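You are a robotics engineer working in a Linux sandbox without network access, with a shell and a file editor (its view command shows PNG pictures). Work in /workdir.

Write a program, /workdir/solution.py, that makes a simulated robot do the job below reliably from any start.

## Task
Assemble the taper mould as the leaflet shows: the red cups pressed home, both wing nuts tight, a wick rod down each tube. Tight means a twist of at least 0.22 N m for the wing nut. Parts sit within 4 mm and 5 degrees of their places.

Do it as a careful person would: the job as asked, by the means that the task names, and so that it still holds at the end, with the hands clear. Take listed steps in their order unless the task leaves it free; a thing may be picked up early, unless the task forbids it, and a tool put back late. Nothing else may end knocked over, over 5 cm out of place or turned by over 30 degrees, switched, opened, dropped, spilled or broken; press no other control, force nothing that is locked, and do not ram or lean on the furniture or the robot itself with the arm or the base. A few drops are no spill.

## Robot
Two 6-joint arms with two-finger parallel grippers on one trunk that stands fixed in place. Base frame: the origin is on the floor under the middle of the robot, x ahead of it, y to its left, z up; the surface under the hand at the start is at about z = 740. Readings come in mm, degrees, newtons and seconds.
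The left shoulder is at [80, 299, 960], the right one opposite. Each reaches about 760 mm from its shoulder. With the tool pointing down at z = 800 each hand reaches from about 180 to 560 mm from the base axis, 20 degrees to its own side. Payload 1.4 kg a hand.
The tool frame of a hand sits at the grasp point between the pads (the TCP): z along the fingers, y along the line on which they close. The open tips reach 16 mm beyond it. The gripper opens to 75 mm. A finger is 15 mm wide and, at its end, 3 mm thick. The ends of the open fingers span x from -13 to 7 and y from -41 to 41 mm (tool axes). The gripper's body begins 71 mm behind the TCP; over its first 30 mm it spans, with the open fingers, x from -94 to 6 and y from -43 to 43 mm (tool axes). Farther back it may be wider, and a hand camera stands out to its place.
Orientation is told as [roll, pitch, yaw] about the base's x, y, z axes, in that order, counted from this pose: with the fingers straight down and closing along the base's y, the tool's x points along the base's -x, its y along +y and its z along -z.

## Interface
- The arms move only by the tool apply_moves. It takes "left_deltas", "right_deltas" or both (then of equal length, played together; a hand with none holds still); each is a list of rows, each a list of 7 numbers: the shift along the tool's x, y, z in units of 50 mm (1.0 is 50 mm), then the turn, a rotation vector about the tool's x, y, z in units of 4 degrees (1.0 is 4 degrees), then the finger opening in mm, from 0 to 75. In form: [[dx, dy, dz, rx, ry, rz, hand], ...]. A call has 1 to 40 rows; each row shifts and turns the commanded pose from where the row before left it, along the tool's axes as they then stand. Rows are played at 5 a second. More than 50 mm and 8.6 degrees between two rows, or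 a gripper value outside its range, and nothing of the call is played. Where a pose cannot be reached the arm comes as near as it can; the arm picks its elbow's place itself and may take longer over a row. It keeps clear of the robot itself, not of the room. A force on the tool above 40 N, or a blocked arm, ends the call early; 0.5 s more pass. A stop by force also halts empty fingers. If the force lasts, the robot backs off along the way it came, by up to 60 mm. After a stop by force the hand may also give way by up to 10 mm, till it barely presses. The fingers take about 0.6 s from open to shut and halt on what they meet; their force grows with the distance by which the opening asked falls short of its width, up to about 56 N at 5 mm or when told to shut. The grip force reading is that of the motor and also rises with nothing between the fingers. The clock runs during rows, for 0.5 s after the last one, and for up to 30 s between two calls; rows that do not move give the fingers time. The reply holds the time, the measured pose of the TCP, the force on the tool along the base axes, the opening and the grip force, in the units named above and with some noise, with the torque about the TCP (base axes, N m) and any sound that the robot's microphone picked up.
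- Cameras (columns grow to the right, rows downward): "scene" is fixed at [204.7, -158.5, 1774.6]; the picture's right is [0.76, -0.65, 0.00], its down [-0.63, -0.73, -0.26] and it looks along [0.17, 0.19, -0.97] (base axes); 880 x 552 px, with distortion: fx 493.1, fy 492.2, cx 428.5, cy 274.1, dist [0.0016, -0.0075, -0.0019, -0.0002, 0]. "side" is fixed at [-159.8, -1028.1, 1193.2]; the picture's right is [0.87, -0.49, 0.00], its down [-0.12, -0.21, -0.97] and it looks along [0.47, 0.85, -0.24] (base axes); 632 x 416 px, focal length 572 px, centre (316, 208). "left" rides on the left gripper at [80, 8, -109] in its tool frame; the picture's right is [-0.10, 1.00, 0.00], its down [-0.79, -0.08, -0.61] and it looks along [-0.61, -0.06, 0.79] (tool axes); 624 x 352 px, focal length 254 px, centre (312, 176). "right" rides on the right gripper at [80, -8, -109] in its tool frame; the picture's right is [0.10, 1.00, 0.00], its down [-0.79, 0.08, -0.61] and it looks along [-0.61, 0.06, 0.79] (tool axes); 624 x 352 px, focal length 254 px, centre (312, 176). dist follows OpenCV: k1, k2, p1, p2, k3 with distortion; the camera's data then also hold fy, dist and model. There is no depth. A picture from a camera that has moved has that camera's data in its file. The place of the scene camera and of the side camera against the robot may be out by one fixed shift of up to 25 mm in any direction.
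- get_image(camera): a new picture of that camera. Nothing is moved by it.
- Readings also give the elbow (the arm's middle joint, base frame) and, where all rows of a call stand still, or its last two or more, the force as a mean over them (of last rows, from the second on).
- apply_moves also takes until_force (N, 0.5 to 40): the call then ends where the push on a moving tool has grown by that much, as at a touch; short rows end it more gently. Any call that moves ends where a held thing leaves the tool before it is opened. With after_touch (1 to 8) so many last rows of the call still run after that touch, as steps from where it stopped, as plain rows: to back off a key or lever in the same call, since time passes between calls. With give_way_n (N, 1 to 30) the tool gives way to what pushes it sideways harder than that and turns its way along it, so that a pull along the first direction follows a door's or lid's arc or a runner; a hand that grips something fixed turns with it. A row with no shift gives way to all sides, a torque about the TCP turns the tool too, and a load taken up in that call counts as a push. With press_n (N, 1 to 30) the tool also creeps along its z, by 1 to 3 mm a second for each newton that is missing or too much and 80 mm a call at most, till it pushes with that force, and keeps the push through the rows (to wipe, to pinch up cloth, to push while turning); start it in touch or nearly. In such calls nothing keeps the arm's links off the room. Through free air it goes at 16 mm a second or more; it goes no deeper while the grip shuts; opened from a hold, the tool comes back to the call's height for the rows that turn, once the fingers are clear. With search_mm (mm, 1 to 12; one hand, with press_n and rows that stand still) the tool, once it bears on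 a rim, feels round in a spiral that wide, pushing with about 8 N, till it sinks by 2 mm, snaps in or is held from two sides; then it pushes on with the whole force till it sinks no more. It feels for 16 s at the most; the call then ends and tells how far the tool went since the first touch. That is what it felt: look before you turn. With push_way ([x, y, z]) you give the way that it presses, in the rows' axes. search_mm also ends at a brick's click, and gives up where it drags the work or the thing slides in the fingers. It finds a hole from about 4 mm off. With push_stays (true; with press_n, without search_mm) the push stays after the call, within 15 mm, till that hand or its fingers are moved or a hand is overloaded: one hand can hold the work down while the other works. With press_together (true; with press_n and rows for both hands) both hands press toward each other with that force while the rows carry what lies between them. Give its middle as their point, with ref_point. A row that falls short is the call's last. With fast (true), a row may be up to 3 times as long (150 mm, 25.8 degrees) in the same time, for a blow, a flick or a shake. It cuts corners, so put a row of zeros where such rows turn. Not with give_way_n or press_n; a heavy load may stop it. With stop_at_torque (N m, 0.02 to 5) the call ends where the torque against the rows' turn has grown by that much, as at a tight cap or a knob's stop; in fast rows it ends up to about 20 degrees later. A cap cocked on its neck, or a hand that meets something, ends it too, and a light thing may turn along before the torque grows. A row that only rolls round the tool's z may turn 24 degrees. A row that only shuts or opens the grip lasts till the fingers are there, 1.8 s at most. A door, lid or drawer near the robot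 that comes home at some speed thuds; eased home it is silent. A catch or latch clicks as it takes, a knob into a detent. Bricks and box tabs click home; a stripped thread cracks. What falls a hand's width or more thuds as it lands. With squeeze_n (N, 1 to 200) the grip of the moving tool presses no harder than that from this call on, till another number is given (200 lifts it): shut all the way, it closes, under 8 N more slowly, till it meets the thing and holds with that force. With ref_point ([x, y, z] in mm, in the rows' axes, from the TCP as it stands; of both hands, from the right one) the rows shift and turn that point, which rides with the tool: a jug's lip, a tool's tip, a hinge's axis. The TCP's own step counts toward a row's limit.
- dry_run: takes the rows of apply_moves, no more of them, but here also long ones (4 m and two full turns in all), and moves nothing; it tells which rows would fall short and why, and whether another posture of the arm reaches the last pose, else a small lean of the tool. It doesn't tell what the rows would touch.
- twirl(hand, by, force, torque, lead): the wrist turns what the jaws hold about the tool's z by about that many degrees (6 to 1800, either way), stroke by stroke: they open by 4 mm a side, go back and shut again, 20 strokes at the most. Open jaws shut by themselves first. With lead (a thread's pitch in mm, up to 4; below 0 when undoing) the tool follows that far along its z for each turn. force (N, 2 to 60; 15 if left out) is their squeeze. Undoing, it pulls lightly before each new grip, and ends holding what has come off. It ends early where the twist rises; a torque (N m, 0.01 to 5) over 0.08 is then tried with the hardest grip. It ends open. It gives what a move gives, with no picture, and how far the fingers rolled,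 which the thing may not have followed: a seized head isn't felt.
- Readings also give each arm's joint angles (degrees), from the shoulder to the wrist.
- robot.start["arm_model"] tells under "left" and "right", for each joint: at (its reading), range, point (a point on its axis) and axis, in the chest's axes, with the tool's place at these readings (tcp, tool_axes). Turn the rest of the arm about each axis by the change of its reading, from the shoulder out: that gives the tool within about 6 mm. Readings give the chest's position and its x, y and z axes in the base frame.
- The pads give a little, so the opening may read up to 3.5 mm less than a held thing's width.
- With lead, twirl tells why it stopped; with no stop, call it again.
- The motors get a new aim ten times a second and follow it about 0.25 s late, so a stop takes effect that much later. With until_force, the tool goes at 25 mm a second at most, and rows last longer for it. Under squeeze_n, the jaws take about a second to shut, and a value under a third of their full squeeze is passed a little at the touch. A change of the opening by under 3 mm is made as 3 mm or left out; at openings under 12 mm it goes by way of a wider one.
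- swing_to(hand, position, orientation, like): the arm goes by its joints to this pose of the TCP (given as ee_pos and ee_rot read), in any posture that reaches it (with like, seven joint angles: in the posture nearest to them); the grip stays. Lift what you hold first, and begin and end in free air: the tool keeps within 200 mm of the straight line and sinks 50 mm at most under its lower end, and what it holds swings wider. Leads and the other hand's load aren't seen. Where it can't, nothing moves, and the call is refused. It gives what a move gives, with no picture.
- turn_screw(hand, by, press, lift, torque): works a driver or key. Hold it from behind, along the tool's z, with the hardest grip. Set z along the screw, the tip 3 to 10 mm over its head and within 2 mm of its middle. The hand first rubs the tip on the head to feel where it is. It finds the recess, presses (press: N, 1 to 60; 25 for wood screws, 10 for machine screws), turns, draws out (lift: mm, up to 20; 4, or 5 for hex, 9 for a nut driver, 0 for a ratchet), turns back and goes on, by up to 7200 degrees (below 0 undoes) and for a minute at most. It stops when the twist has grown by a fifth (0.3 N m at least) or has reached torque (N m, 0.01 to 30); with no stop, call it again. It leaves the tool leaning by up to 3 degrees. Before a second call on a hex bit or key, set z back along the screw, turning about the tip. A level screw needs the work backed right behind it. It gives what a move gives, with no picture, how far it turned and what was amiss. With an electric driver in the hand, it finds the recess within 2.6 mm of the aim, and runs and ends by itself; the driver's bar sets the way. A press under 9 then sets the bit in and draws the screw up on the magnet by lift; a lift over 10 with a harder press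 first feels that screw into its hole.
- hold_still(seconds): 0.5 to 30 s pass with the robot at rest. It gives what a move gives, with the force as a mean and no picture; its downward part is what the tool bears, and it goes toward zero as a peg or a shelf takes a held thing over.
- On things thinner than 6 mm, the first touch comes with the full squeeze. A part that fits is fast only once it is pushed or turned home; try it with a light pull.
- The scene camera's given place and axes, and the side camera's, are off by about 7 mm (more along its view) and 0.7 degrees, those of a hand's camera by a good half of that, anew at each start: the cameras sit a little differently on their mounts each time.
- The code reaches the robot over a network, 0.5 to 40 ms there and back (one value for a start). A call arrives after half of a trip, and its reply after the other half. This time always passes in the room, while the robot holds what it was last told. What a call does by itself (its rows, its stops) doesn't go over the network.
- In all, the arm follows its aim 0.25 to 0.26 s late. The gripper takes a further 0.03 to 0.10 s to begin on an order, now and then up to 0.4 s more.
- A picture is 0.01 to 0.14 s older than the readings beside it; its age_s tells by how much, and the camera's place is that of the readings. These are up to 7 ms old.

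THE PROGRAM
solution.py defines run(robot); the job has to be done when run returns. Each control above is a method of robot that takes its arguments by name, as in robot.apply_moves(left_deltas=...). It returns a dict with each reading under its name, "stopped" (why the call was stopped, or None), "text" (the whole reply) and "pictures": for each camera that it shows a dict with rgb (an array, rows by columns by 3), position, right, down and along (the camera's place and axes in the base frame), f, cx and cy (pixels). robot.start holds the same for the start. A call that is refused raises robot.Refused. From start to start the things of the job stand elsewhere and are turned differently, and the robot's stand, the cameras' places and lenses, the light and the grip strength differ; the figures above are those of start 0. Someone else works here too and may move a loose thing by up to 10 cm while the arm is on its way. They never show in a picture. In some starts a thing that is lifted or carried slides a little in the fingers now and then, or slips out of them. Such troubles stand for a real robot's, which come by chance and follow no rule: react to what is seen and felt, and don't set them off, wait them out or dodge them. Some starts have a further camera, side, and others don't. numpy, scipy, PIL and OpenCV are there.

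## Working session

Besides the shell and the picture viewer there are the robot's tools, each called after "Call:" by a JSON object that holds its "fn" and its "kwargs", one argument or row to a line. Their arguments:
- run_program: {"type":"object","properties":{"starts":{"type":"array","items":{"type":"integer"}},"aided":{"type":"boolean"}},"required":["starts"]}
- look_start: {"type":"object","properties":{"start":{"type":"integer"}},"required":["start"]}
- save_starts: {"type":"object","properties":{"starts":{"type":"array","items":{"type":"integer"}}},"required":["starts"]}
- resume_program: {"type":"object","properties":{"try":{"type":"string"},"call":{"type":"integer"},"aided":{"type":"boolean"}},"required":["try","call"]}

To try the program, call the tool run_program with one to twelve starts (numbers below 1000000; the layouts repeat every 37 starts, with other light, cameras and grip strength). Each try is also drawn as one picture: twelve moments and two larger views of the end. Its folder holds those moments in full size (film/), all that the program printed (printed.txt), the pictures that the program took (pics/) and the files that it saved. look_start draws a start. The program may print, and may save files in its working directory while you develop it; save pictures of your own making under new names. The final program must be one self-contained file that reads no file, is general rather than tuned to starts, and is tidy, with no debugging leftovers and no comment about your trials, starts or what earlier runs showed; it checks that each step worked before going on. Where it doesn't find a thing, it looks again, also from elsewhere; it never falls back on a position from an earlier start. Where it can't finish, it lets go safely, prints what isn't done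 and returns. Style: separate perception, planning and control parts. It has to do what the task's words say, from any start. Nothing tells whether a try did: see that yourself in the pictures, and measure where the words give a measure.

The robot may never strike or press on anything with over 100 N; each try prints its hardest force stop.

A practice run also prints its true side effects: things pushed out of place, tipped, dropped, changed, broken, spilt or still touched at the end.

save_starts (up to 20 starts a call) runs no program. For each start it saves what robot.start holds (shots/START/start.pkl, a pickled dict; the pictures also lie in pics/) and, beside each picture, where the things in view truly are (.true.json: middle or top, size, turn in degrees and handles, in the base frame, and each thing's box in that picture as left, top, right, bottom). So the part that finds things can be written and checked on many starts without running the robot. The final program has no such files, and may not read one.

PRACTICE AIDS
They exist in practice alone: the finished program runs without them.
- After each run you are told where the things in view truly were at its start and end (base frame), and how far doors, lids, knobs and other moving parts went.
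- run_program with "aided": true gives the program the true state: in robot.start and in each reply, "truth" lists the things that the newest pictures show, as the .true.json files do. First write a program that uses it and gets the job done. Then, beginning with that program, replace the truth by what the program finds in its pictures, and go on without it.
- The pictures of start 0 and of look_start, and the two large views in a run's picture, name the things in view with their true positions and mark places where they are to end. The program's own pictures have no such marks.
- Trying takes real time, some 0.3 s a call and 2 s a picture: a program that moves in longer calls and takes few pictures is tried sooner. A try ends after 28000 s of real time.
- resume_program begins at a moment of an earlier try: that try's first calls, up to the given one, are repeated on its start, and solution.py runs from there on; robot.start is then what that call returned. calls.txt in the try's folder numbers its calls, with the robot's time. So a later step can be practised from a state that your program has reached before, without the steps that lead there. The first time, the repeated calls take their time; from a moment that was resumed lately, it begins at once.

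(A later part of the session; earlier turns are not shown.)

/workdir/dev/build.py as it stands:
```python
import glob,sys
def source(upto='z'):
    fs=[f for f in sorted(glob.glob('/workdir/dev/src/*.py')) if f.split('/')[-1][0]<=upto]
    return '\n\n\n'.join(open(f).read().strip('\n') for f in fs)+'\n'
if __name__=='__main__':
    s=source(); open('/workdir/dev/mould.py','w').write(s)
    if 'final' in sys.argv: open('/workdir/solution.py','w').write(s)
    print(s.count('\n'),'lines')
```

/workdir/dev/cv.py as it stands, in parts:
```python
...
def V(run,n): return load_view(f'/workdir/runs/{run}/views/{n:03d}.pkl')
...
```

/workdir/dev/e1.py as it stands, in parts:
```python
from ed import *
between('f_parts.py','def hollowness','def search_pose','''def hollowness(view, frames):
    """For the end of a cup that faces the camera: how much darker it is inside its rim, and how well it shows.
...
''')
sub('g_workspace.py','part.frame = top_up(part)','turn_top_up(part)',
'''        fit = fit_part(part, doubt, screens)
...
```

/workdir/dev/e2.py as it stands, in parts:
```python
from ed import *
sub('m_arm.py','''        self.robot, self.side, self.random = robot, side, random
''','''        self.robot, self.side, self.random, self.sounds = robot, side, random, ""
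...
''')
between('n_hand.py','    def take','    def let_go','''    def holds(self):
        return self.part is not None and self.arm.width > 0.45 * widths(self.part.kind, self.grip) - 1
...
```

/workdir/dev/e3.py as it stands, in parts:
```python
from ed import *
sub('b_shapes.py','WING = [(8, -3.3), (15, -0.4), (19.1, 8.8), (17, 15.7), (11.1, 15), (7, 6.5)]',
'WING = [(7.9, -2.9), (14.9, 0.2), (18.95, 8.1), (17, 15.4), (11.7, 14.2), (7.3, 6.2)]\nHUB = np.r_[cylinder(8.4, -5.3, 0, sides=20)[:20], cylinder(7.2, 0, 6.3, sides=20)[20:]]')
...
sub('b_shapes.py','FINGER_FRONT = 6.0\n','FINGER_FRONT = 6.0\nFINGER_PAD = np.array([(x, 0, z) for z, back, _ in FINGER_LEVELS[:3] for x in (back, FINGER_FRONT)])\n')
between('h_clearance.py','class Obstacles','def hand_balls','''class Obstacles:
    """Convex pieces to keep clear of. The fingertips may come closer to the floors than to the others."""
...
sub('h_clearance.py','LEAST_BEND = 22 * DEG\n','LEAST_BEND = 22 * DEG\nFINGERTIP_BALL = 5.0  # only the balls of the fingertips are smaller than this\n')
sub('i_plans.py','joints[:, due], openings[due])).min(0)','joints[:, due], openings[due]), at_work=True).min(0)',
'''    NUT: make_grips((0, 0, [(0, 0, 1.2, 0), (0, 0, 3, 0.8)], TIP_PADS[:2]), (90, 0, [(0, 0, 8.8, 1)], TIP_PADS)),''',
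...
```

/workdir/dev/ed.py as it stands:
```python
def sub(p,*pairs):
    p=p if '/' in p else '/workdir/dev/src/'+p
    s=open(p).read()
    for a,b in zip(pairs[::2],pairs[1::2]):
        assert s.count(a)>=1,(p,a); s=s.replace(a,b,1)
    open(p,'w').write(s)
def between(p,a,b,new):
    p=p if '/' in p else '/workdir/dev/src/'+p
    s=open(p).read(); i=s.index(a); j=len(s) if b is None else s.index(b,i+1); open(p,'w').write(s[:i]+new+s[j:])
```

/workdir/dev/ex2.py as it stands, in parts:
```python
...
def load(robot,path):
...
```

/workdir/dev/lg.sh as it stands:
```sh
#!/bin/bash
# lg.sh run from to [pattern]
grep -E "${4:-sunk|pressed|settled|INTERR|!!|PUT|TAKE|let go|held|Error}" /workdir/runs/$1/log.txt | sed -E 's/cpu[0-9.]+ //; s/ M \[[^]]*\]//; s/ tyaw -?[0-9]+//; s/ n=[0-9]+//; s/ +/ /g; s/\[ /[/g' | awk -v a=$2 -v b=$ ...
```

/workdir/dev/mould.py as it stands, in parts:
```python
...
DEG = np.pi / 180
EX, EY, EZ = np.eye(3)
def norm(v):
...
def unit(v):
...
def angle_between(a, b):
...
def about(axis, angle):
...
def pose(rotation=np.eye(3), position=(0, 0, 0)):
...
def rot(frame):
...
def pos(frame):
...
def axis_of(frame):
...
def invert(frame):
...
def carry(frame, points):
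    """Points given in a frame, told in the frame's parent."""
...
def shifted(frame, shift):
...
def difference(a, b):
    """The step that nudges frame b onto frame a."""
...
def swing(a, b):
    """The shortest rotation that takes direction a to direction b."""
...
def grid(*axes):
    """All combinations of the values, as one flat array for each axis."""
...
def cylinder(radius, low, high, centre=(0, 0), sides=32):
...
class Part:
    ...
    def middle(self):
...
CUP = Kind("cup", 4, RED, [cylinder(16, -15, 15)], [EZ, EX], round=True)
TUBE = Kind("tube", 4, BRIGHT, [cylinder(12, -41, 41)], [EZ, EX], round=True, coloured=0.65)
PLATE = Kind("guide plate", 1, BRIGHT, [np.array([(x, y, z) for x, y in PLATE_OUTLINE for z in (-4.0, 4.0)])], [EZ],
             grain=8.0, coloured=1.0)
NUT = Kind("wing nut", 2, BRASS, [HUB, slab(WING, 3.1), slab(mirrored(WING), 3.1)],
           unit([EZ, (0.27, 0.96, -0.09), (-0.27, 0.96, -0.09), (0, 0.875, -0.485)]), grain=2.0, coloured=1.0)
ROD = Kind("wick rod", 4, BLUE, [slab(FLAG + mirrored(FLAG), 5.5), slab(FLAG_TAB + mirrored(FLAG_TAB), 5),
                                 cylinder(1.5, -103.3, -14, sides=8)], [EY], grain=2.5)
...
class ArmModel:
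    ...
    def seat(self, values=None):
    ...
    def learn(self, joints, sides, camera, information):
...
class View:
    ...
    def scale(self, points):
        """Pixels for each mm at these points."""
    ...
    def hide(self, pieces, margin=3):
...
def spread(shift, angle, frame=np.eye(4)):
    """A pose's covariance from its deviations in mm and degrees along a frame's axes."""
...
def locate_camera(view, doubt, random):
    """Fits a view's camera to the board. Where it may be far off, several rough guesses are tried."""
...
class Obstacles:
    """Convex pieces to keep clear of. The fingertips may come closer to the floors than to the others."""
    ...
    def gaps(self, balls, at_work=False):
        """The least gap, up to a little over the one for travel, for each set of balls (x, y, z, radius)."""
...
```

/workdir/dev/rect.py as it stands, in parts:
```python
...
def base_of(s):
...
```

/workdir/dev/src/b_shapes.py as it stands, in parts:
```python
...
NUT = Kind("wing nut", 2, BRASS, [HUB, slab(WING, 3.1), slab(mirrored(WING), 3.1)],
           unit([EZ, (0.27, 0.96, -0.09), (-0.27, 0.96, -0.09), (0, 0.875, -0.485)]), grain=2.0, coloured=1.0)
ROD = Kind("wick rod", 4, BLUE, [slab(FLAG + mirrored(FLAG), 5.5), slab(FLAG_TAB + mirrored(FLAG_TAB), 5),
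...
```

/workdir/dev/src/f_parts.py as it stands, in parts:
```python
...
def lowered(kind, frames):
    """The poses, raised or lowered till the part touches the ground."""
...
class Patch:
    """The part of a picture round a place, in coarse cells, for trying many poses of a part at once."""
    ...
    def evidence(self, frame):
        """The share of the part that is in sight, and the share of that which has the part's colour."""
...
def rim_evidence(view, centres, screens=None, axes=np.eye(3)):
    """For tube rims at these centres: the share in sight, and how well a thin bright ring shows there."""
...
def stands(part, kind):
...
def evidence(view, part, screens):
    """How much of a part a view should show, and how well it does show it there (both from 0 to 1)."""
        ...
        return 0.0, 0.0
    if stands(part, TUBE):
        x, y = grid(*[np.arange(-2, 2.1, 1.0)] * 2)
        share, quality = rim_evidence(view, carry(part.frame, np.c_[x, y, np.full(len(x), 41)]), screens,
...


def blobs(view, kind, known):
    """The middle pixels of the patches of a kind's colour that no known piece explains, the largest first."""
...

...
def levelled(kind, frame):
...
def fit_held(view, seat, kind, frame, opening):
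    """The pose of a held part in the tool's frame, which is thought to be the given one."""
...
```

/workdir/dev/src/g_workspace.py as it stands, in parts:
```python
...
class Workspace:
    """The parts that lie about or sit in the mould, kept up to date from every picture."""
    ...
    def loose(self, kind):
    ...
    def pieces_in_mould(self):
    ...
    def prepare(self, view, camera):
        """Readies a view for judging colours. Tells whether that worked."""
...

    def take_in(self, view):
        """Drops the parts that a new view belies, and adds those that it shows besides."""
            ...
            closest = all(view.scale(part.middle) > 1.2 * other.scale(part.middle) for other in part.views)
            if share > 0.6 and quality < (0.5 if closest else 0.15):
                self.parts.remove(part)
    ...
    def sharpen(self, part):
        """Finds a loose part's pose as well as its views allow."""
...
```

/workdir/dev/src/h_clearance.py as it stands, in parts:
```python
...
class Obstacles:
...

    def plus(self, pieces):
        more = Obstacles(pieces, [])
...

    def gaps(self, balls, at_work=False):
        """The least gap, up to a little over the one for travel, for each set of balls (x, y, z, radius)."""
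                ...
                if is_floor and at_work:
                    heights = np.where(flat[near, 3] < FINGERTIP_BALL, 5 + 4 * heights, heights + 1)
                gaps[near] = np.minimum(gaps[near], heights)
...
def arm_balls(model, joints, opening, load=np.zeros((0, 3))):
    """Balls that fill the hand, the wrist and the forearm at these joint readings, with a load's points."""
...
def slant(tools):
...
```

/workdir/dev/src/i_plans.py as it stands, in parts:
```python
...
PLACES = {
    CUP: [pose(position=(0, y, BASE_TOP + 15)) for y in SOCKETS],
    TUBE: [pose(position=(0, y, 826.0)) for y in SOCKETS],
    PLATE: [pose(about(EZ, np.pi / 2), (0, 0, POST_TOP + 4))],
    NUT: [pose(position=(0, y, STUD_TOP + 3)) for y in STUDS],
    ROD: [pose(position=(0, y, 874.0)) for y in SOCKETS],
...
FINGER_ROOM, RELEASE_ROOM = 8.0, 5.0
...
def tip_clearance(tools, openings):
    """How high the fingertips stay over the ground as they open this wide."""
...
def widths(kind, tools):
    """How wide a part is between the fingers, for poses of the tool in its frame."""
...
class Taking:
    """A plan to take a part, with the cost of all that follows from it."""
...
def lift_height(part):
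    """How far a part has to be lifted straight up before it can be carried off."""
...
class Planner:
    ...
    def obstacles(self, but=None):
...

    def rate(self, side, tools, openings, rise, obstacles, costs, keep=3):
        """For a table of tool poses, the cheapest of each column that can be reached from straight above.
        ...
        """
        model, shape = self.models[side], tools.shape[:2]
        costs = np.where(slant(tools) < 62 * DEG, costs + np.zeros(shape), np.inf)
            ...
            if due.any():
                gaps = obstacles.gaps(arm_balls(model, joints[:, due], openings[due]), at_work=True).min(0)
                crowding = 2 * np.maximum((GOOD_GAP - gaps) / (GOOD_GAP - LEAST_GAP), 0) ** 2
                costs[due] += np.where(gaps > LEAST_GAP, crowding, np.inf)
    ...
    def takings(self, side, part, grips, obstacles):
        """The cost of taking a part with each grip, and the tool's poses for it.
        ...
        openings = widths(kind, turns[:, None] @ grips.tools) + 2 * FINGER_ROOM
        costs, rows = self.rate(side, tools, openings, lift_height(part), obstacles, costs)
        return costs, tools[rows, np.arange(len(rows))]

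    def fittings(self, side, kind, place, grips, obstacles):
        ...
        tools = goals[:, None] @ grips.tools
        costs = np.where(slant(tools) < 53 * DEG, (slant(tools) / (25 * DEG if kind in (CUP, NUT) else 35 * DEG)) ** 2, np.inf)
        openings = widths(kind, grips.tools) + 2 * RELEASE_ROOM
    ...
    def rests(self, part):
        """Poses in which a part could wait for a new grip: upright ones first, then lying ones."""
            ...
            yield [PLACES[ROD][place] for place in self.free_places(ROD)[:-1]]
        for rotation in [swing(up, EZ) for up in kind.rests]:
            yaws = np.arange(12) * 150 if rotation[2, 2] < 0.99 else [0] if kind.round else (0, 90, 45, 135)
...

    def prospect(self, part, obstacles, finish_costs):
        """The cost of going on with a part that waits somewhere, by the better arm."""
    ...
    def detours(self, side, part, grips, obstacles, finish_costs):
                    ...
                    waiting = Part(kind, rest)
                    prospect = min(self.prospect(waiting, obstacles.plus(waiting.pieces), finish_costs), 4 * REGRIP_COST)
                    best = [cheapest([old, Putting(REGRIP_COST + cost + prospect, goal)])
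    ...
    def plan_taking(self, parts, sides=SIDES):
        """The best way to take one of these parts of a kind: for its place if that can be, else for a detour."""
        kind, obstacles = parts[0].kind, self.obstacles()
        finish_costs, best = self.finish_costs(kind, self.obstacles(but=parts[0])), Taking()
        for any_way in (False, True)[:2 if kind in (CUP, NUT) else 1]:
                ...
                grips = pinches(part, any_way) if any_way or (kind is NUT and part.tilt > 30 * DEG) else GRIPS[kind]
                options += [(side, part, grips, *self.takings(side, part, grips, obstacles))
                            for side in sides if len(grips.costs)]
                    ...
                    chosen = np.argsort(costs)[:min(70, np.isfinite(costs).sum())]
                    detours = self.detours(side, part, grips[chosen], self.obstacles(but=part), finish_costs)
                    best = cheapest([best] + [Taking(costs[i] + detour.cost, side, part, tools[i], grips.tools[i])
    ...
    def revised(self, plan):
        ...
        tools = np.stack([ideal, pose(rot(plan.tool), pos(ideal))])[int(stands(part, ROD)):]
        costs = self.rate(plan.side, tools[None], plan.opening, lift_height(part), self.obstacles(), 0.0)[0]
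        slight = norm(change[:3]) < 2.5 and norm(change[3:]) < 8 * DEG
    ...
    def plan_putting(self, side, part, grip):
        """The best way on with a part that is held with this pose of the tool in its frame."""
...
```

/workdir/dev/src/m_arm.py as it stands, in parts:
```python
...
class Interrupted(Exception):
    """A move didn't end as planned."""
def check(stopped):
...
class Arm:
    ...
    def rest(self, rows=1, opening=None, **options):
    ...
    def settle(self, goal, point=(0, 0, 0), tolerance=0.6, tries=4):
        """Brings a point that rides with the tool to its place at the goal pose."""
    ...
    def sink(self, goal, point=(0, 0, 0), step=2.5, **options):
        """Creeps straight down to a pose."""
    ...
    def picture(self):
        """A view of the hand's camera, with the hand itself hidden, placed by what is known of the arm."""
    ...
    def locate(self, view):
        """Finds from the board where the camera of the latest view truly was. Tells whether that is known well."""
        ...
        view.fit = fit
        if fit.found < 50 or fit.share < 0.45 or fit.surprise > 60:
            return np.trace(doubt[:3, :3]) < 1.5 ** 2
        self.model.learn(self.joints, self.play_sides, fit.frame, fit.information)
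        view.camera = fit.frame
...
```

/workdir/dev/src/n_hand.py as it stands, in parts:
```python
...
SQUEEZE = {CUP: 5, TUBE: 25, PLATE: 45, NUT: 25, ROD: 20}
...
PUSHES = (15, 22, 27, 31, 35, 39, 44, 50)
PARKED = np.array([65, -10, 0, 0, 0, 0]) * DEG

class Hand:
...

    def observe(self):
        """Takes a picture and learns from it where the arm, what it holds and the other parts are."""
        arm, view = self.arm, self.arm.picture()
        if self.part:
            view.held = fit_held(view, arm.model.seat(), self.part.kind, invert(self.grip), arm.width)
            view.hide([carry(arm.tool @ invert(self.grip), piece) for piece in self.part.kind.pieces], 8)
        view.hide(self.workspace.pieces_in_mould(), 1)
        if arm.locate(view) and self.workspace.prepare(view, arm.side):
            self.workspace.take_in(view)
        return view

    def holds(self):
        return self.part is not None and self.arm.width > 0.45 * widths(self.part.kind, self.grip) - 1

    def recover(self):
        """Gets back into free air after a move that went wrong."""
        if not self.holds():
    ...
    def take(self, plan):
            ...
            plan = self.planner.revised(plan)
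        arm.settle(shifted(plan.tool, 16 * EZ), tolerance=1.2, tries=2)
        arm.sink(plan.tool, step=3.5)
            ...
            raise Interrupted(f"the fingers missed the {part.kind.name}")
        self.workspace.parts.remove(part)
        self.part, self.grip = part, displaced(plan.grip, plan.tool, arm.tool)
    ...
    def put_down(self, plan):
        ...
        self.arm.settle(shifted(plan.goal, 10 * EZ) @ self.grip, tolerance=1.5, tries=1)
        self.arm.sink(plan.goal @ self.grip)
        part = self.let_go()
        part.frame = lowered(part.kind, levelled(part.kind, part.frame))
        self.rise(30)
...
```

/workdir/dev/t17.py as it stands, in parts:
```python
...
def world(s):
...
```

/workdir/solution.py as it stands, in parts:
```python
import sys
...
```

View /workdir/tmp/a.png

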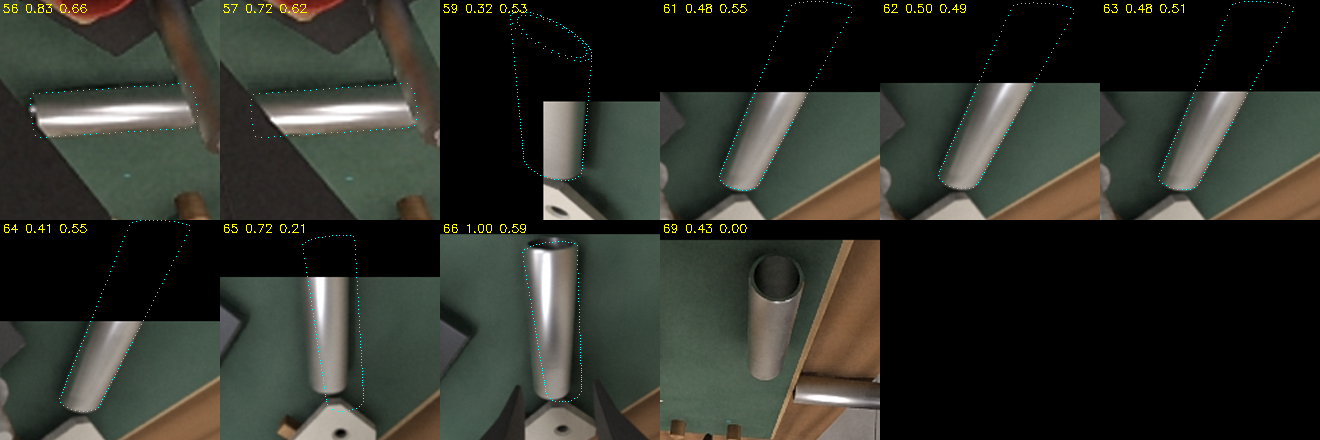

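```bash
cd /workdir/dev && cat > t27.py <<'E'
from cv import *
run='015_start25'
for n in range(14,58):
    v=V(run,n)
    T=[(c.astype(int).tolist(),tilt) for k,c,yaw,tilt in v.truth if k is TUBE and norm(c[:2]-(50,200))<70]
    if T: print(n,v.side[0],T,end='; ')
E
python3 t27.py; echo; grep -E "look(2[0-9]|3[0-9]|4[0-9]|5[0-7]) |TAKE|PUT" ../runs/015_start25/log.txt | cut -c1-60 | sed -n 1,70p | awk '{printf "%s %s %s %s %s %s %s| ", $1,$3,$4,$5,$6,$7,$8} END {print ""}'
```

```text
14 r [([36, 222, 794], 0)]; 15 r [([36, 222, 794], 0)]; 16 r [([36, 222, 794], 0)]; 17 r [([36, 222, 794], 0)]; 18 r [([36, 222, 794], 0)]; 19 r [([36, 222, 794], 0)]; 20 r [([36, 222, 794], 0)]; 21 l [([36, 222, 794], 0)]; 22 l [([36, 222, 794], 0)]; 23 l [([36, 222, 794], 0)]; 24 l [([36, 222, 794], 0)]; 25 l [([36, 222, 794], 0)]; 26 l [([36, 222, 794], 0)]; 27 l [([36, 222, 794], 0)]; 28 l [([36, 222, 794], 0)]; 29 l [([36, 222, 794], 0)]; 30 l [([38, 220, 795], 3)]; 31 l [([71, 182, 765], 90)]; 32 l [([71, 182, 765], 90)]; 33 l [([71, 182, 765], 90)]; 34 l [([71, 182, 765], 90)]; 35 l [([71, 182, 765], 90)]; 36 l [([71, 182, 765], 90)]; 37 l [([71, 182, 765], 90)]; 38 l [([71, 182, 765], 90)]; 39 l [([71, 182, 765], 90)]; 40 l [([71, 182, 765], 90)]; 41 l [([71, 182, 765], 90)]; 42 l [([71, 182, 765], 90)]; 43 l [([71, 182, 765], 90)]; 44 l [([71, 182, 765], 90)]; 45 r [([71, 182, 765], 90)]; 46 r [([71, 182, 765], 90)]; 47 r [([71, 182, 765], 90)]; 48 r [([71, 182, 765], 90)]; 49 r [([71, 182, 765], 90)]; 50 r [([71, 182, 765], 90)]; 51 r [([71, 182, 765], 90)]; 52 r [([71, 182, 765], 90)]; 53 r [([71, 182, 765], 90)]; 54 r [([71, 182, 765], 90)]; 55 r [([71, 182, 765], 90)]; 56 r [([71, 182, 765], 90)]; 57 r [([71, 182, 765], 90)]; 
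34 TAKE right cup [-91. -58.4 768.2]| 43 PUT 1 cost 0.0 cpu0.0 [| 63 look20 r 222/254 s4 m[-0.1 0.5| 64 TAKE left cup [-93.8 87. 767.9]| 66 look21 l 200/218 s13 m[0.7 0.7| 68 look22 l 148/163 s1 m[-0.2 0.| 73 look23 l 121/128 s1 m[-0.1 -0.1| 74 PUT 3 cost 0.1 cpu0.0 [| 76 look24 l 150/170 s2 m[-0.2 0.1| 81 look25 l 147/165 s1 m[-0.2 -0.1| 86 look26 l 152/174 s1 m[-0. -0.2| 93 look27 l 174/196 s1 m[-0.1 -0.1| 93 TAKE left cup [-26.5 221.2 768.1]| 95 look28 l 237/263 s3 m[-0.3 0.1| 97 look29 l 154/197 s1 m[0.1 0.1| 102 look30 l 113/155 s2 m[-0.1 -0.3| 103 PUT 2 cost 0.3 cpu0.0 [| 105 look31 l 182/200 s2 m[-0.3 0.3| 110 look32 l 165/183 s4 m[-0.7 -0.1| 115 look33 l 176/194 s2 m[-0.1 0.4| 125 look34 l 171/190 s5 m[-0.8 0.1| 125 TAKE left cup [-182.4 65.6 755.6]| 127 look35 l 48/48 s2 m[ 0.| 129 look36 l 35/35 s2 m[ 0.| 133 look37 l 31/31 s1 m[ 0.| 134 PUT None cost 21.6 cpu0.3 [-90.| 136 look38 l 113/125 s7 m[ 0.3| 140 TAKE left cup [-90.6 102.4 769.| 142 look39 l 221/250 s2 m[-0. -0.1| 143 TAKE left cup [-89.4 103.9 768.| 145 look40 l 154/171 s6 m[ 0.4| 146 TAKE left cup [-89.6 102.6 768.3]| 148 look41 l 224/256 s1 m[-0. -0.1| 150 look42 l 218/227 s1 m[ 0.1| 155 look43 l 171/202 s11 m[ 0.9| 156 PUT None cost 13.5 cpu0.3 [-90.| 158 look44 l 101/110 s17 m[1.1 0.5| 163 TAKE right cup [-89.3 103.3 768.| 165 look45 r 127/138 s1 m[ 0.| 167 look46 r 97/102 s2 m[ 0.3| 172 look47 r 75/81 s2 m[ 0.4| 173 PUT 0 cost 0.3 cpu0.0 [| 175 look48 r 120/149 s4 m[-0.2 0.4| 180 look49 r 115/141 s2 m[-0.2 0.2| 189 look50 r 129/153 s2 m[ 0.| 189 TAKE right tube [-110.9 177.9 793.8]| 191 look51 r 109/122 s1 m[ 0.1| 193 look52 r 101/110 s1 m[-0.1 -0.| 197 look53 r 89/96 s6 m[-0.6 0.2| 198 PUT 1 cost 0.0 cpu0.0 [| 200 look54 r 218/249 s0 m[-0.1 0.| 205 look55 r 218/253 s8 m[-0.7 0.4| 210 look56 r 223/248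 s7 m[-0.4 0.5| 217 look57 r 231/264 s6 m[-0.7 0.3| 218 TAKE left tube [135.5 342.3 793.8]| 228 PUT 3 cost 0.2 cpu0.0 [| 248 TAKE left tube [ 75.7 183.1| 258 PUT None cost 12.8 cpu0.5 [-120.| 265 TAKE right tube [-119.6 74.5 765.| 
```

```bash
cd /workdir/dev && cat > t27.py <<'E'
from cv import *
v=V('015_start25',30)
ob=Obstacles([cylinder(12,753,835,(36,222))],[])
print(carry(invert(v.tool),np.array([36,222,835.])))
for w in (48,40,32,26):
    hand=HAND_BALLS[:,:3]+w/2*HAND_BALLS[:,4:]*EY
    print(w,ob.gaps(np.c_[carry(v.tool,hand),HAND_BALLS[:,3]][None]))
E
python3 t27.py
```

```text
[-67.9  12.5 -38.4]
48 [5.3]
40 [2.2]
32 [-0.3]
26 [-2.1]
```

```bash
cd /workdir/dev && cat > t27.py <<'E'
from cv import *
v=V('015_start25',65); c0=v.camera
fit=locate_camera(v,spread(8,2.5),np.random.default_rng(0)); print(fit.found,fit.sought,difference(fit.frame,c0)/[1,1,1,DEG,DEG,DEG])
rec=pickle.load(open('/workdir/runs/015_start25/rec.pkl','rb'))
for r in rec:
    if 246<r[0]<253: print(r[0],r[1],r[3]/DEG,(r[3]-r[4])/DEG)
E
python3 t27.py; sed -n 247,253p ../runs/015_start25/calls.txt | cut -c1-200; ls ../runs/015_start25/pics | tail -4; cat ../runs/015_start25/pics/$(ls ../runs/015_start25/pics | grep json | tail -1) | head -c 600
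```

```text
163 205 [ 1.2 -1.7  3.  -0.6 -1.7  0. ]
247 465.3 [-38.1  40.1 -34.3 -18.9  -2.9  -6.6] [ 0.2 -0.9 -0.6  0.3 -0.1 -0.1]
249 468.3 [-24.2  64.6 -68.8   0.4  -4.  -18.5] [ 0.3  0.7  1.4 -0.5 -0.3 -0.2]
251 470.4 [-24.2  65.6 -59.  -10.2  -3.3 -17.9] [ 0.3  0.8 -0.6 -0.1  0.2  0.3]
247 465.3 s apply_moves
248 465.4 s get_image
249 468.3 s apply_moves
250 468.4 s get_image
251 470.4 s apply_moves
252 470.4 s get_image
253 473.0 s apply_moves
300_left.json
300_left.png
308_right.json
308_right.png
{"position": [297.7, -155.1, 871.0], "right": [-0.9893, -0.0765, -0.124], "down": [-0.1305, 0.087, 0.9876], "along": [-0.0648, 0.9933, -0.0961], "f": 254.5, "cx": 312.0, "cy": 176.0, "age_s": 0.024}
```

```bash
cd /workdir/dev && cat > e4.py <<'E'
from ed import *
between('m_arm.py','        if fit.found < 50 or fit.share','        self.model.learn(self.joints','''        if fit.surprise > 60 or fit.found < 0.45 * fit.sought - 8:
            return False
        if fit.found < 50:
            return np.trace(doubt[:3, :3]) < 1.5 ** 2
''')
between('n_hand.py','    def observe','    def holds','''    def observe(self):
        """Takes a picture and learns from it where the arm, what it holds and the other parts are."""
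        arm = self.arm
        for _ in range(2):
            view = arm.picture()
            if self.part:
                view.held = fit_held(view, arm.model.seat(), self.part.kind, invert(self.grip), arm.width)
                view.hide([carry(arm.tool @ invert(self.grip), piece) for piece in self.part.kind.pieces], 8)
            view.hide(self.workspace.pieces_in_mould(), 1)
            if arm.locate(view) and self.workspace.prepare(view, arm.side):
                self.workspace.take_in(view)
                break
            check(arm.rest(2))
        return view

''')
between('n_hand.py','        arm.settle(shifted(plan.tool, 16','        self.workspace.parts.remove(part)','''        low = tip_clearance(plan.tool, plan.opening) < 2.5
        arm.settle(shifted(plan.tool, (9 if part.kind is NUT else 16) * EZ), FINGERTIPS, tolerance=1.0, tries=3)
        arm.sink(shifted(plan.tool, -(4 if low else 1) * EZ), FINGERTIPS, step=3.0)
        check(arm.rest(opening=0, squeeze_n=SQUEEZE[part.kind]))
        self.workspace.disturb(part)
        if not -(10 if part.kind is CUP else 5) < arm.width - widths(part.kind, plan.grip) < 4:
            width = arm.width
            arm.rest(opening=plan.opening)
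            raise Interrupted(f"the fingers shut to {width} mm on the {part.kind.name}")
''')
sub('n_hand.py','PARKED =','FINGERTIPS = (0, 0, 10)\nPARKED =',
'''        self.arm.sink(plan.goal @ self.grip)
        part = self.let_go()
''','''        self.arm.sink(shifted(plan.goal, -2.5 * EZ) @ self.grip)
        part = self.let_go()
        self.workspace.disturb(part)
''')
sub('g_workspace.py','''    def take_in(self, view):''','''    def disturb(self, part):
        """Forgets the pictures so far, as a part may have moved since."""
        self.views, part.views, part.sharp = [], [], False

    def take_in(self, view):''',
'''quality < (0.5 if closest else 0.15)''','''quality < (0.5 if closest else 0.4 if view.scale(part.middle) > 1.1 else 0.15)''')
between('f_parts.py','''    if stands(part, TUBE):
        x, y''','def blobs','''    findings = [] if stands(part, TUBE) else [Patch(view, part.kind, part.middle, screens).evidence(part.frame)]
    if part.kind is TUBE:
        end = part.frame @ pose(about(EX, np.pi * (axis_of(part.frame) @ (pos(view.camera) - part.middle) < 0)))
        x, y = grid(*[np.arange(-2, 2.1, 1.0)] * 2)
        share, quality = rim_evidence(view, carry(end, np.c_[x, y, np.full(len(x), 41)]), screens, rot(end))
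        findings.append((share.mean(), quality.max()))
    return max(findings, key=lambda finding: finding[1] * (finding[0] > 0.5))


''')
between('i_plans.py','    def rate(','        model, shape','''    def rate(self, side, tools, openings, rise, obstacles, costs, keep=3, target=None):
        """For a table of tool poses, the cheapest of each column that can be reached from straight above.

        The hand has to be clear of the obstacles whether open or shut, and of the target while it is open.
        Gives the costs and the rows.
        """
''')
sub('i_plans.py','''                gaps = obstacles.gaps(arm_balls(model, joints[:, due], openings[due]), at_work=True).min(0)
''','''                wide = arm_balls(model, joints[:, due], openings[due])
                shut = arm_balls(model, joints[:2, due], np.maximum(openings[due] - 2.3 * FINGER_ROOM, 0))
                gaps = obstacles.gaps(np.r_[wide, shut], at_work=True).min(0)
                gaps = gaps if target is None else np.minimum(gaps, target.gaps(wide).min(0))
''','lift_height(part), obstacles, costs)\n        return costs, tools[rows','lift_height(part), obstacles, costs,\n                                target=Obstacles(part.pieces, []))\n        return costs, tools[rows',
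'obstacles.plus(waiting.pieces), finish_costs','obstacles, finish_costs',
'''        kind, obstacles = parts[0].kind, self.obstacles()
        finish_costs, best = self.finish_costs(kind, self.obstacles(but=parts[0])), Taking()''','''        kind, obstacles = parts[0].kind, {part: self.obstacles(but=part) for part in parts}
        finish_costs, best = self.finish_costs(kind, obstacles[parts[0]]), Taking()''',
'*self.takings(side, part, grips, obstacles))','*self.takings(side, part, grips, obstacles[part]))',
'grips[chosen], self.obstacles(but=part), finish_costs','grips[chosen], obstacles[part], finish_costs',
'lift_height(part), self.obstacles(), 0.0)[0]','lift_height(part), self.obstacles(but=part), 0.0)[0]')
between('h_clearance.py','    def plus','    def gaps','')
E
python3 e4.py && python3 build.py && cat > t28.py <<'E'
"""nut plans on perceived poses"""
from t17 import *
def mounted_world(s):
    W,P=world(s); v=SV[s][1]
    W2=Workspace(v.B,np.random.default_rng(0)); W2.prepare(v,'scene'); W2.take_in(v)
    nuts=W2.loose(NUT)
    for p in nuts: W2.sharpen(p)
    nuts=[p if not [q for q in nuts if norm(q.middle-p.middle)<15] else min(nuts,key=lambda q:norm(q.middle-p.middle)) for p in W.loose(NUT)]
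    W.parts=W.loose(ROD)+nuts+[Part(k,f,place=i) for k in(CUP,TUBE,PLATE) for i,f in enumerate(PLACES[k])]
    return W,P
if __name__=='__main__':
  for s in map(int,sys.argv[1:]):
    W,P=mounted_world(s); t0=time.time(); o=f'{s} {base_of(s)[:2].astype(int)}'; n=0; k=NUT
    while W.loose(k) and n<9:
        n+=1; tk=P.plan_taking(W.loose(k))
        if not np.isfinite(tk.cost): o+=' FAIL'+str([(p.middle[:2].astype(int).tolist(),round(p.tilt/DEG)) for p in W.loose(k)]); break
        pt=P.plan_putting(tk.side,tk.part,tk.grip)
        if not np.isfinite(pt.cost): o+=' NOPUT'; break
        o+=f" [{tk.part.tilt/DEG:.0f}]{tk.side[0]}{slant(tk.tool)/DEG:.0f}>{slant(pt.goal@tk.grip)/DEG:.0f}({tk.cost:.0f})"
        if pt.place is None:
            o+=f't{angle_between(axis_of(pt.goal),EZ)/DEG:.0f}'; f=pt.goal
            if axis_of(f)[2]>.7: f=pose(swing(axis_of(f),EZ)@rot(f),pos(f))
            tk.part.frame=lowered(k,levelled(k,f))
        else: tk.part.frame,tk.part.place=pt.goal,pt.place; o+=' |'
    print(o,f'{time.time()-t0:.0f}s',flush=True)
E
(python3 t28.py $(seq 0 18) > ../tmp/o1 2>&1 & python3 t28.py $(seq 19 36) > ../tmp/o2 2>&1; wait; cat ../tmp/o1 ../tmp/o2)
```

```text
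2157 lines
0 [460  30] [119]r8>2(24)t109 [119]r48>45(14)t26 [0]l7>8(1) | [122]r40>45(18)t37 [0]r0>0(2) | 2s
1 [510  30] [118]r4>5(24)t110 [119]r48>45(14)t26 [0]l7>8(1) | [120]r24>15(26)t104 [95]r40>45(14)t10 [0]r15>15(2) | 2s
2 [460 -20] [96]r16>54(14)t26 [0]r7>8(1) | [97]r12>8(25)t95 [95]r16>47(16)t32 [0]l8>8(1) | 1s
3 [510 -20] [94]r40>44(12)t10 [0]l7>8(1) | [92]r48>51(14) | 1s
4 [510 -20] [118]r49>48(24)t37 [0]l15>15(2) | [118]r0>2(27)t116 [119]r48>45(15)t26 [0]r7>8(2) | 2s
5 [ 460 -120] [92]r40>52(13) | [116]r8>7(26)t118 [119]r48>45(15)t26 [0]l15>15(2) | 1s
6 [ 510 -120] [116]r4>5(26)t117 [119]r48>45(15)t26 [0]r7>8(2) | [122]r12>28(28)t95 [95]r44>51(15) | 2s
7 [510  80] [93]l44>49(12) | [117]r24>0(26)t103 [95]r40>45(14)t10 [0]r15>15(2) | 1s
8 [460 -20] [94]r27>48(26)t37 [0]r7>8(1) | [118]r0>7(27)t112 [119]r8>3(24)t109 [119]l48>45(15)t26 [0]l7>8(2) | 2s
9 [510 -70] [123]r48>43(16)t32 [0]r7>8(2) | [119]r17>22(30)t106 [119]r48>45(15)t26 [0]l22>23(2) | 1s
10 [460  30] [9]r8>15(3) | [115]r16>2(23)t98 [95]l44>51(14) | 1s
11 [410 -20] [100]r24>50(13)t26 [0]r0>0(1) | [127]r36>38(37)t128 [119]l16>7(23)t100 [95]r48>47(15) | 2s
12 [ 510 -120] [120]r48>46(15)t26 [0]r7>8(2) | [154]r28>0(28)t127 [119]r4>6(24)t110 [119]r4>6(24)t110 [119]r4>6(24)t110 [119]r4>6(24)t110 [119]r4>6(24)t110 [119]r4>6(24)t110 3s
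13 [510 -20] [98]r12>18(25)t95 [95]l4>54(17)t37 [0]l15>15(2) | [80]r27>10(28)t101 [95]r40>45(14)t10 [0]r15>15(2) | 2s
14 [510  30] [98]r0>9(27)t97 [95]r40>45(13)t10 [0]l7>8(1) | [95]r27>26(32)t95 [95]l40>45(13)t10 [0]r7>8(1) | 2s
15 [460 -20] [9]r6>15(3) | [117]r12>8(27)t120 [119]l48>45(15)t26 [0]l7>8(2) | 1s
16 [460  30] [97]r24>41(16)t32 [0]l7>8(1) | [119]r12>10(28)t112 [119]r48>45(15)t26 [0]r7>8(2) | 1s
17 [510 -70] [125]r48>45(17)t32 [0]r7>8(2) | [122]r24>7(27)t112 [95]r40>45(15)t10 [0]l22>23(2) | 1s
18 [510  30] [96]r4>5(23)t95 [95]r40>45(13)t10 [0]l7>8(1) | [118]r0>0(28)t117 [119]l8>3(24)t109 [119]r48>45(15)t26 [0]r15>15(2) | 2s
19 [ 460 -120] [99]r40>34(25)t105 [95]r12>51(15)t32 [0]r7>8(1) | FAIL[([102, -389], 87)] 1s
20 [510 -70] [120]r48>46(15)t26 [0]l15>15(2) | [155]r27>50(33)t144 [119]l48>45(14)t26 [0]r7>8(1) | 2s
21 [410  30] [119]r20>3(23)t98 [95]l48>47(14) | [95]r0>3(29)t95 [95]l40>29(14)t26 [0]r7>8(1) | 2s
22 [460  30] [121]r16>4(25)t102 [95]l44>51(14) | [118]r0>7(26)t112 [119]l48>45(14)t26 [0]r7>8(1) | 2s
23 [510 -70] [94]r36>39(14)t19 [0]l15>15(2) | [67]r17>45(19)t37 [0]r7>8(2) | 1s
24 [510  80] [119]r17>12(31)t121 [119]r48>45(14)t26 [0]l7>8(1) | [118]r24>12(31)t121 [119]l48>45(15)t26 [0]r22>23(2) | 2s
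25 [410 -70] [119]r40>42(19)t37 [0]l0>0(1) | [119]r12>13(25)t120 [119]r48>45(15)t26 [0]r0>0(1) | 2s
26 [510  30] [93]r16>4(23)t105 [95]r40>45(13)t10 [0]l7>8(1) | [117]r48>48(21)t26 [0]r15>15(2) | 1s
27 [ 460 -120] [1]r38>28(16)t10 [0]r0>0(1) | [117]r24>0(25)t100 [95]r40>36(14)t19 [0]l15>15(2) | 2s
28 [510 -70] [121]r24>32(25)t114 [119]r8>3(24)t109 [119]r8>3(24)t109 [119]r8>3(24)t109 [119]r8>3(24)t109 [119]r8>3(24)t109 [119]r8>3(24)t109 [119]r8>3(24)t109 [119]r8>3(24)t109 5s
29 [510 -20] [121]r8>4(25)t110 [119]r48>45(14)t26 [0]l7>8(1) | [69]r12>34(17)t32 [0]r7>8(1) | 1s
30 [ 460 -120] [119]r48>45(14)t26 [0]r0>0(1) | [95]r16>7(24)t104 [95]r40>36(14)t19 [0]l15>15(2) | 1s
31 [410 -70] [118]r4>5(24)t110 [119]r8>3(24)t109 [119]r8>3(24)t109 [119]r8>3(24)t109 [119]r8>3(24)t109 [119]r8>3(24)t109 [119]r8>3(24)t109 [119]r8>3(24)t109 [119]r8>3(24)t109 6s
32 [510 -70] [116]r0>7(24)t110 [119]r48>45(15)t26 [0]r7>8(2) | [120]r17>26(33)t113 [119]r48>45(16)t26 [0]l22>23(2) | 2s
33 [510  30] [5]r35>38(5) | [74]r12>46(22)t37 [0]l15>15(2) | 0s
34 [510  80] [89]r36>28(19)t37 [0]l7>8(2) | [155]r12>47(33)t126 [119]l48>45(15)t26 [0]r22>23(2) | 1s
35 [460 -20] [118]r48>51(14)t19 [0]r7>8(1) | [114]r12>4(25)t102 [95]r16>47(15)t32 [0]l8>8(1) | 1s
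36 [460  30] [96]r32>14(25)t114 [119]r8>3(24)t109 [119]l48>45(14)t26 [0]r7>8(1) | [75]r24>41(19)t19 [0]l7>8(1) | 2s
```

```bash
cd /workdir/dev && cat > e5.py <<'E'
from ed import *
sub('b_shapes.py','unit([EZ, (0.27, 0.96, -0.09), (-0.27, 0.96, -0.09), (0, 0.875, -0.485)])','unit([EZ, (0, 0.875, -0.485), (0.27, 0.96, -0.09), (-0.27, 0.96, -0.09)])')
sub('h_clearance.py','5 + 4 * heights, heights + 1)','5 + 4 * heights, heights)')
sub('i_plans.py','''        costs = np.where(slant(tools) < 53 * DEG, (slant(tools) / (25 * DEG if kind in (CUP, NUT) else 35 * DEG)) ** 2, np.inf)''',
'''        costs = (slant(tools) / (25 * DEG if kind in (CUP, NUT) else 35 * DEG)) ** 2
        costs[slant(tools) > (33 if kind is NUT else 53) * DEG] = np.inf''',
'for up in kind.rests]:','for up in kind.rests[:2]]:')
E
python3 e5.py && python3 build.py
```

```text
2158 lines
```

Call:
{"fn": "resume_program", "kwargs": {
  "try": "015_start10",
  "call": 284,
  "aided": true
}}

```text
start 10: the program ran to its end; ended at 661 s after 47 calls; force stops 0; side effects: wing nut0 is still touched; picture: runs/017_start10/film.png
truly, at the start (base frame, mm): mould tube middle [316.0, 139.0, 794.0], turned -107.0 degrees; wick rod middle [364.0, -289.0, 810.0], turned -90.0 degrees; mould tube middle [420.0, 390.0, 794.0], turned 165.0 degrees; wick rod middle [434.0, -290.0, 810.0], turned -90.0 degrees; mould tube middle [327.0, 198.0, 794.0], turned -40.0 degrees; wick rod middle [504.0, -290.0, 810.0], turned -90.0 degrees; mould tube middle [467.0, 391.0, 794.0], turned -138.0 degrees; wick rod middle [576.0, -290.0, 810.0], turned -90.0 degrees; guide plate middle [587.0, 30.0, 771.0], turned -90.0 degrees; tip cup middle [326.0, 260.0, 768.0], turned -70.0 degrees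; tip cup middle [371.0, -63.0, 768.0], turned -24.0 degrees; tip cup middle [616.0, 292.0, 768.0], turned -66.0 degrees; tip cup middle [363.0, 81.0, 768.0], turned -9.0 degrees; wing nut middle [435.0, -241.0, 760.0], turned 135.0 degrees; wing nut middle [504.0, -230.0, 760.0], turned 17.0 degrees; mould base middle [460.0, 30.0, 812.0], turned -90.0 degrees
truly, at the end (base frame, mm): mould tube middle [460.0, 4.0, 826.0], turned -109.0 degrees; wick rod middle [365.0, -289.0, 810.0], turned -90.0 degrees; mould tube middle [460.0, -48.0, 826.0], turned 105.0 degrees; wick rod middle [434.0, -290.0, 810.0], turned -90.0 degrees; mould tube middle [460.0, 56.0, 826.0], turned -55.0 degrees; wick rod middle [504.0, -290.0, 810.0], turned -90.0 degrees; mould tube middle [460.0, 108.0, 826.0], turned -168.0 degrees; wick rod middle [576.0, -290.0, 810.0], turned -90.0 degrees; guide plate middle [460.0, 29.0, 849.0], turned -90.0 degrees; tip cup middle [460.0, 108.0, 782.0], turned -153.0 degrees; tip cup middle [460.0, -48.0, 782.0], turned 19.0 degrees; tip cup middle [460.0, 4.0, 782.0], turned -109.0 degrees; tip cup middle [460.0, 56.0, 782.0], turned 1.0 degrees; wing nut middle [336.0, -4.0, 790.0], turned 137.0 degrees; wing nut middle [504.0, -230.0, 760.0], turned 17.0 degrees; mould base middle [460.0, 30.0, 812.0], turned -90.0 degrees
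```

```bash
cd /workdir && W=190 dev/lg.sh 017_start10 284 400 "sunk|stirred|pressed|INTERR|!!|PUT|TAKE|let go|Error|inspected|took|held|checkp" | tail -50
```

```text
 285 564 TAKE right nut [-25. -271.3 759.2] tilt 120 err [-0. -0.3 -0.8] ttilt 119 cost 23.9 slant 8 open 54
 293 580 sunk [2.4 1. 3.5] tcp [-19.6 -267.1 769.8] sl 8 F [0.5 -1. 1. ] w 53.4 g 0
 295 582 look2 r 44/96 s6 m[0. 0. 0.] hf 62/77 s0 d[-0.1 0.1 -0.1 0.2 0.4 0.3] held nut [-24.7 -271.6 759.2] tilt 120 err [-0.7 0.4 -0.8] ttilt 118
 296 584 took tcp [-20. -267.8 796.4] sl 8 F [0.6 0.4 -0.6] w 36.8 g 22
 296 584 PUT None cost 23.4 [-118.7 -32.2 762.4] slant 7
 298 588 look3 r 64/72 s0 m[0. 0.1 0. ] hf 78/79 s2 d[-0. 0.2 -0.4 -0.3 -2.5 0.6] held nut [-120.7 -29.3 787.8] tilt 119 err [0.3 -0.3 -1.2] ttilt 117
 300 594 sunk [0.3 2.1 1.7] tcp [-124.1 -20.5 769.7] sl 6 F [0. 0.6 0. ] w 36.8 g 22
 301 595 let go nut [-120.6 -26.1 759.1] tilt 118 err [0.4 -0.1 -0.9] ttilt 119 tcp [-124.6 -21.2 769.8] sl 6 F [-0.5 -1.2 0.7] w 47.8 g 0
 303 603 TAKE left nut [-120.6 -26.1 759.9] tilt 119 err [0.4 -0.1 -0.1] ttilt 119 cost 14.1 slant 48 open 54
 311 620 sunk [1.2 -2.8 3.3] tcp [-125.9 -17.3 767.7] sl 49 F [0.2 -0.2 0.6] w 53.7 g 0
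 313 621 look6 l 70/79 s2 m[0.4 0. 0.1] hf 67/73 s3 d[-0.3 -0.3 1.8 0.3 0.9 0. ] held nut [-121.2 -25.7 760.1] tilt 122 err [-0.2 -0.7 0.1] ttilt 119
 314 623 took tcp [-124.2 -17.4 797.6] sl 49 F [-0.2 0.6 -1.4] w 36.8 g 21
 314 623 PUT None cost 13.8 [-121.1 -31.1 761.9] slant 42
 316 629 look7 l 84/85 s3 m[0.5 -0.1 -0.2] hf 72/73 s0 d[0.3 -0.2 0.5 0.4 0.2 0. ] held nut [-119.2 -30.5 794.6] tilt 33 err [-1.2 -0.5 0.6] ttilt 29
 318 634 sunk [-0.4 -0.9 3.5] tcp [-125.1 -35.6 776.6] sl 42 F [0.1 -0.7 1.7] w 36.8 g 22
 319 635 let go nut [-119.6 -30.1 767.2] tilt 32 err [3.4 2.9 4.2] ttilt 0 tcp [-124.7 -35.1 776.5] sl 42 F [-1.1 0.8 -0.5] w 47.8 g 0
 321 644 TAKE right nut [-120.4 -30.9 763.4] tilt 0 err [2.6 2.1 0.4] ttilt 0 cost 1.2 slant 8 open 54
 328 658 sunk [0.9 0.8 1.7] tcp [-123.5 -33.9 769.4] sl 6 F [0.5 0.1 1.3] w 53.8 g 0
 330 660 look10 r 75/85 s1 m[-0.2 0.1 -0. ] hf 68/83 s1 d[-0.3 0. 0.1 -0.6 1.4 0.3] held nut [-122.6 -32.9 761.9] tilt 2 err [0.4 0.1 -2.1] ttilt 0
 331 661 took tcp [-124.6 -34.1 795.6] sl 5 F [0.5 -0.1 -0.5] w 36.8 g 22
 331 661 PUT 0 cost 0.1 [0. -132. 874.] slant 8
 331 661 checkpoint 331
```

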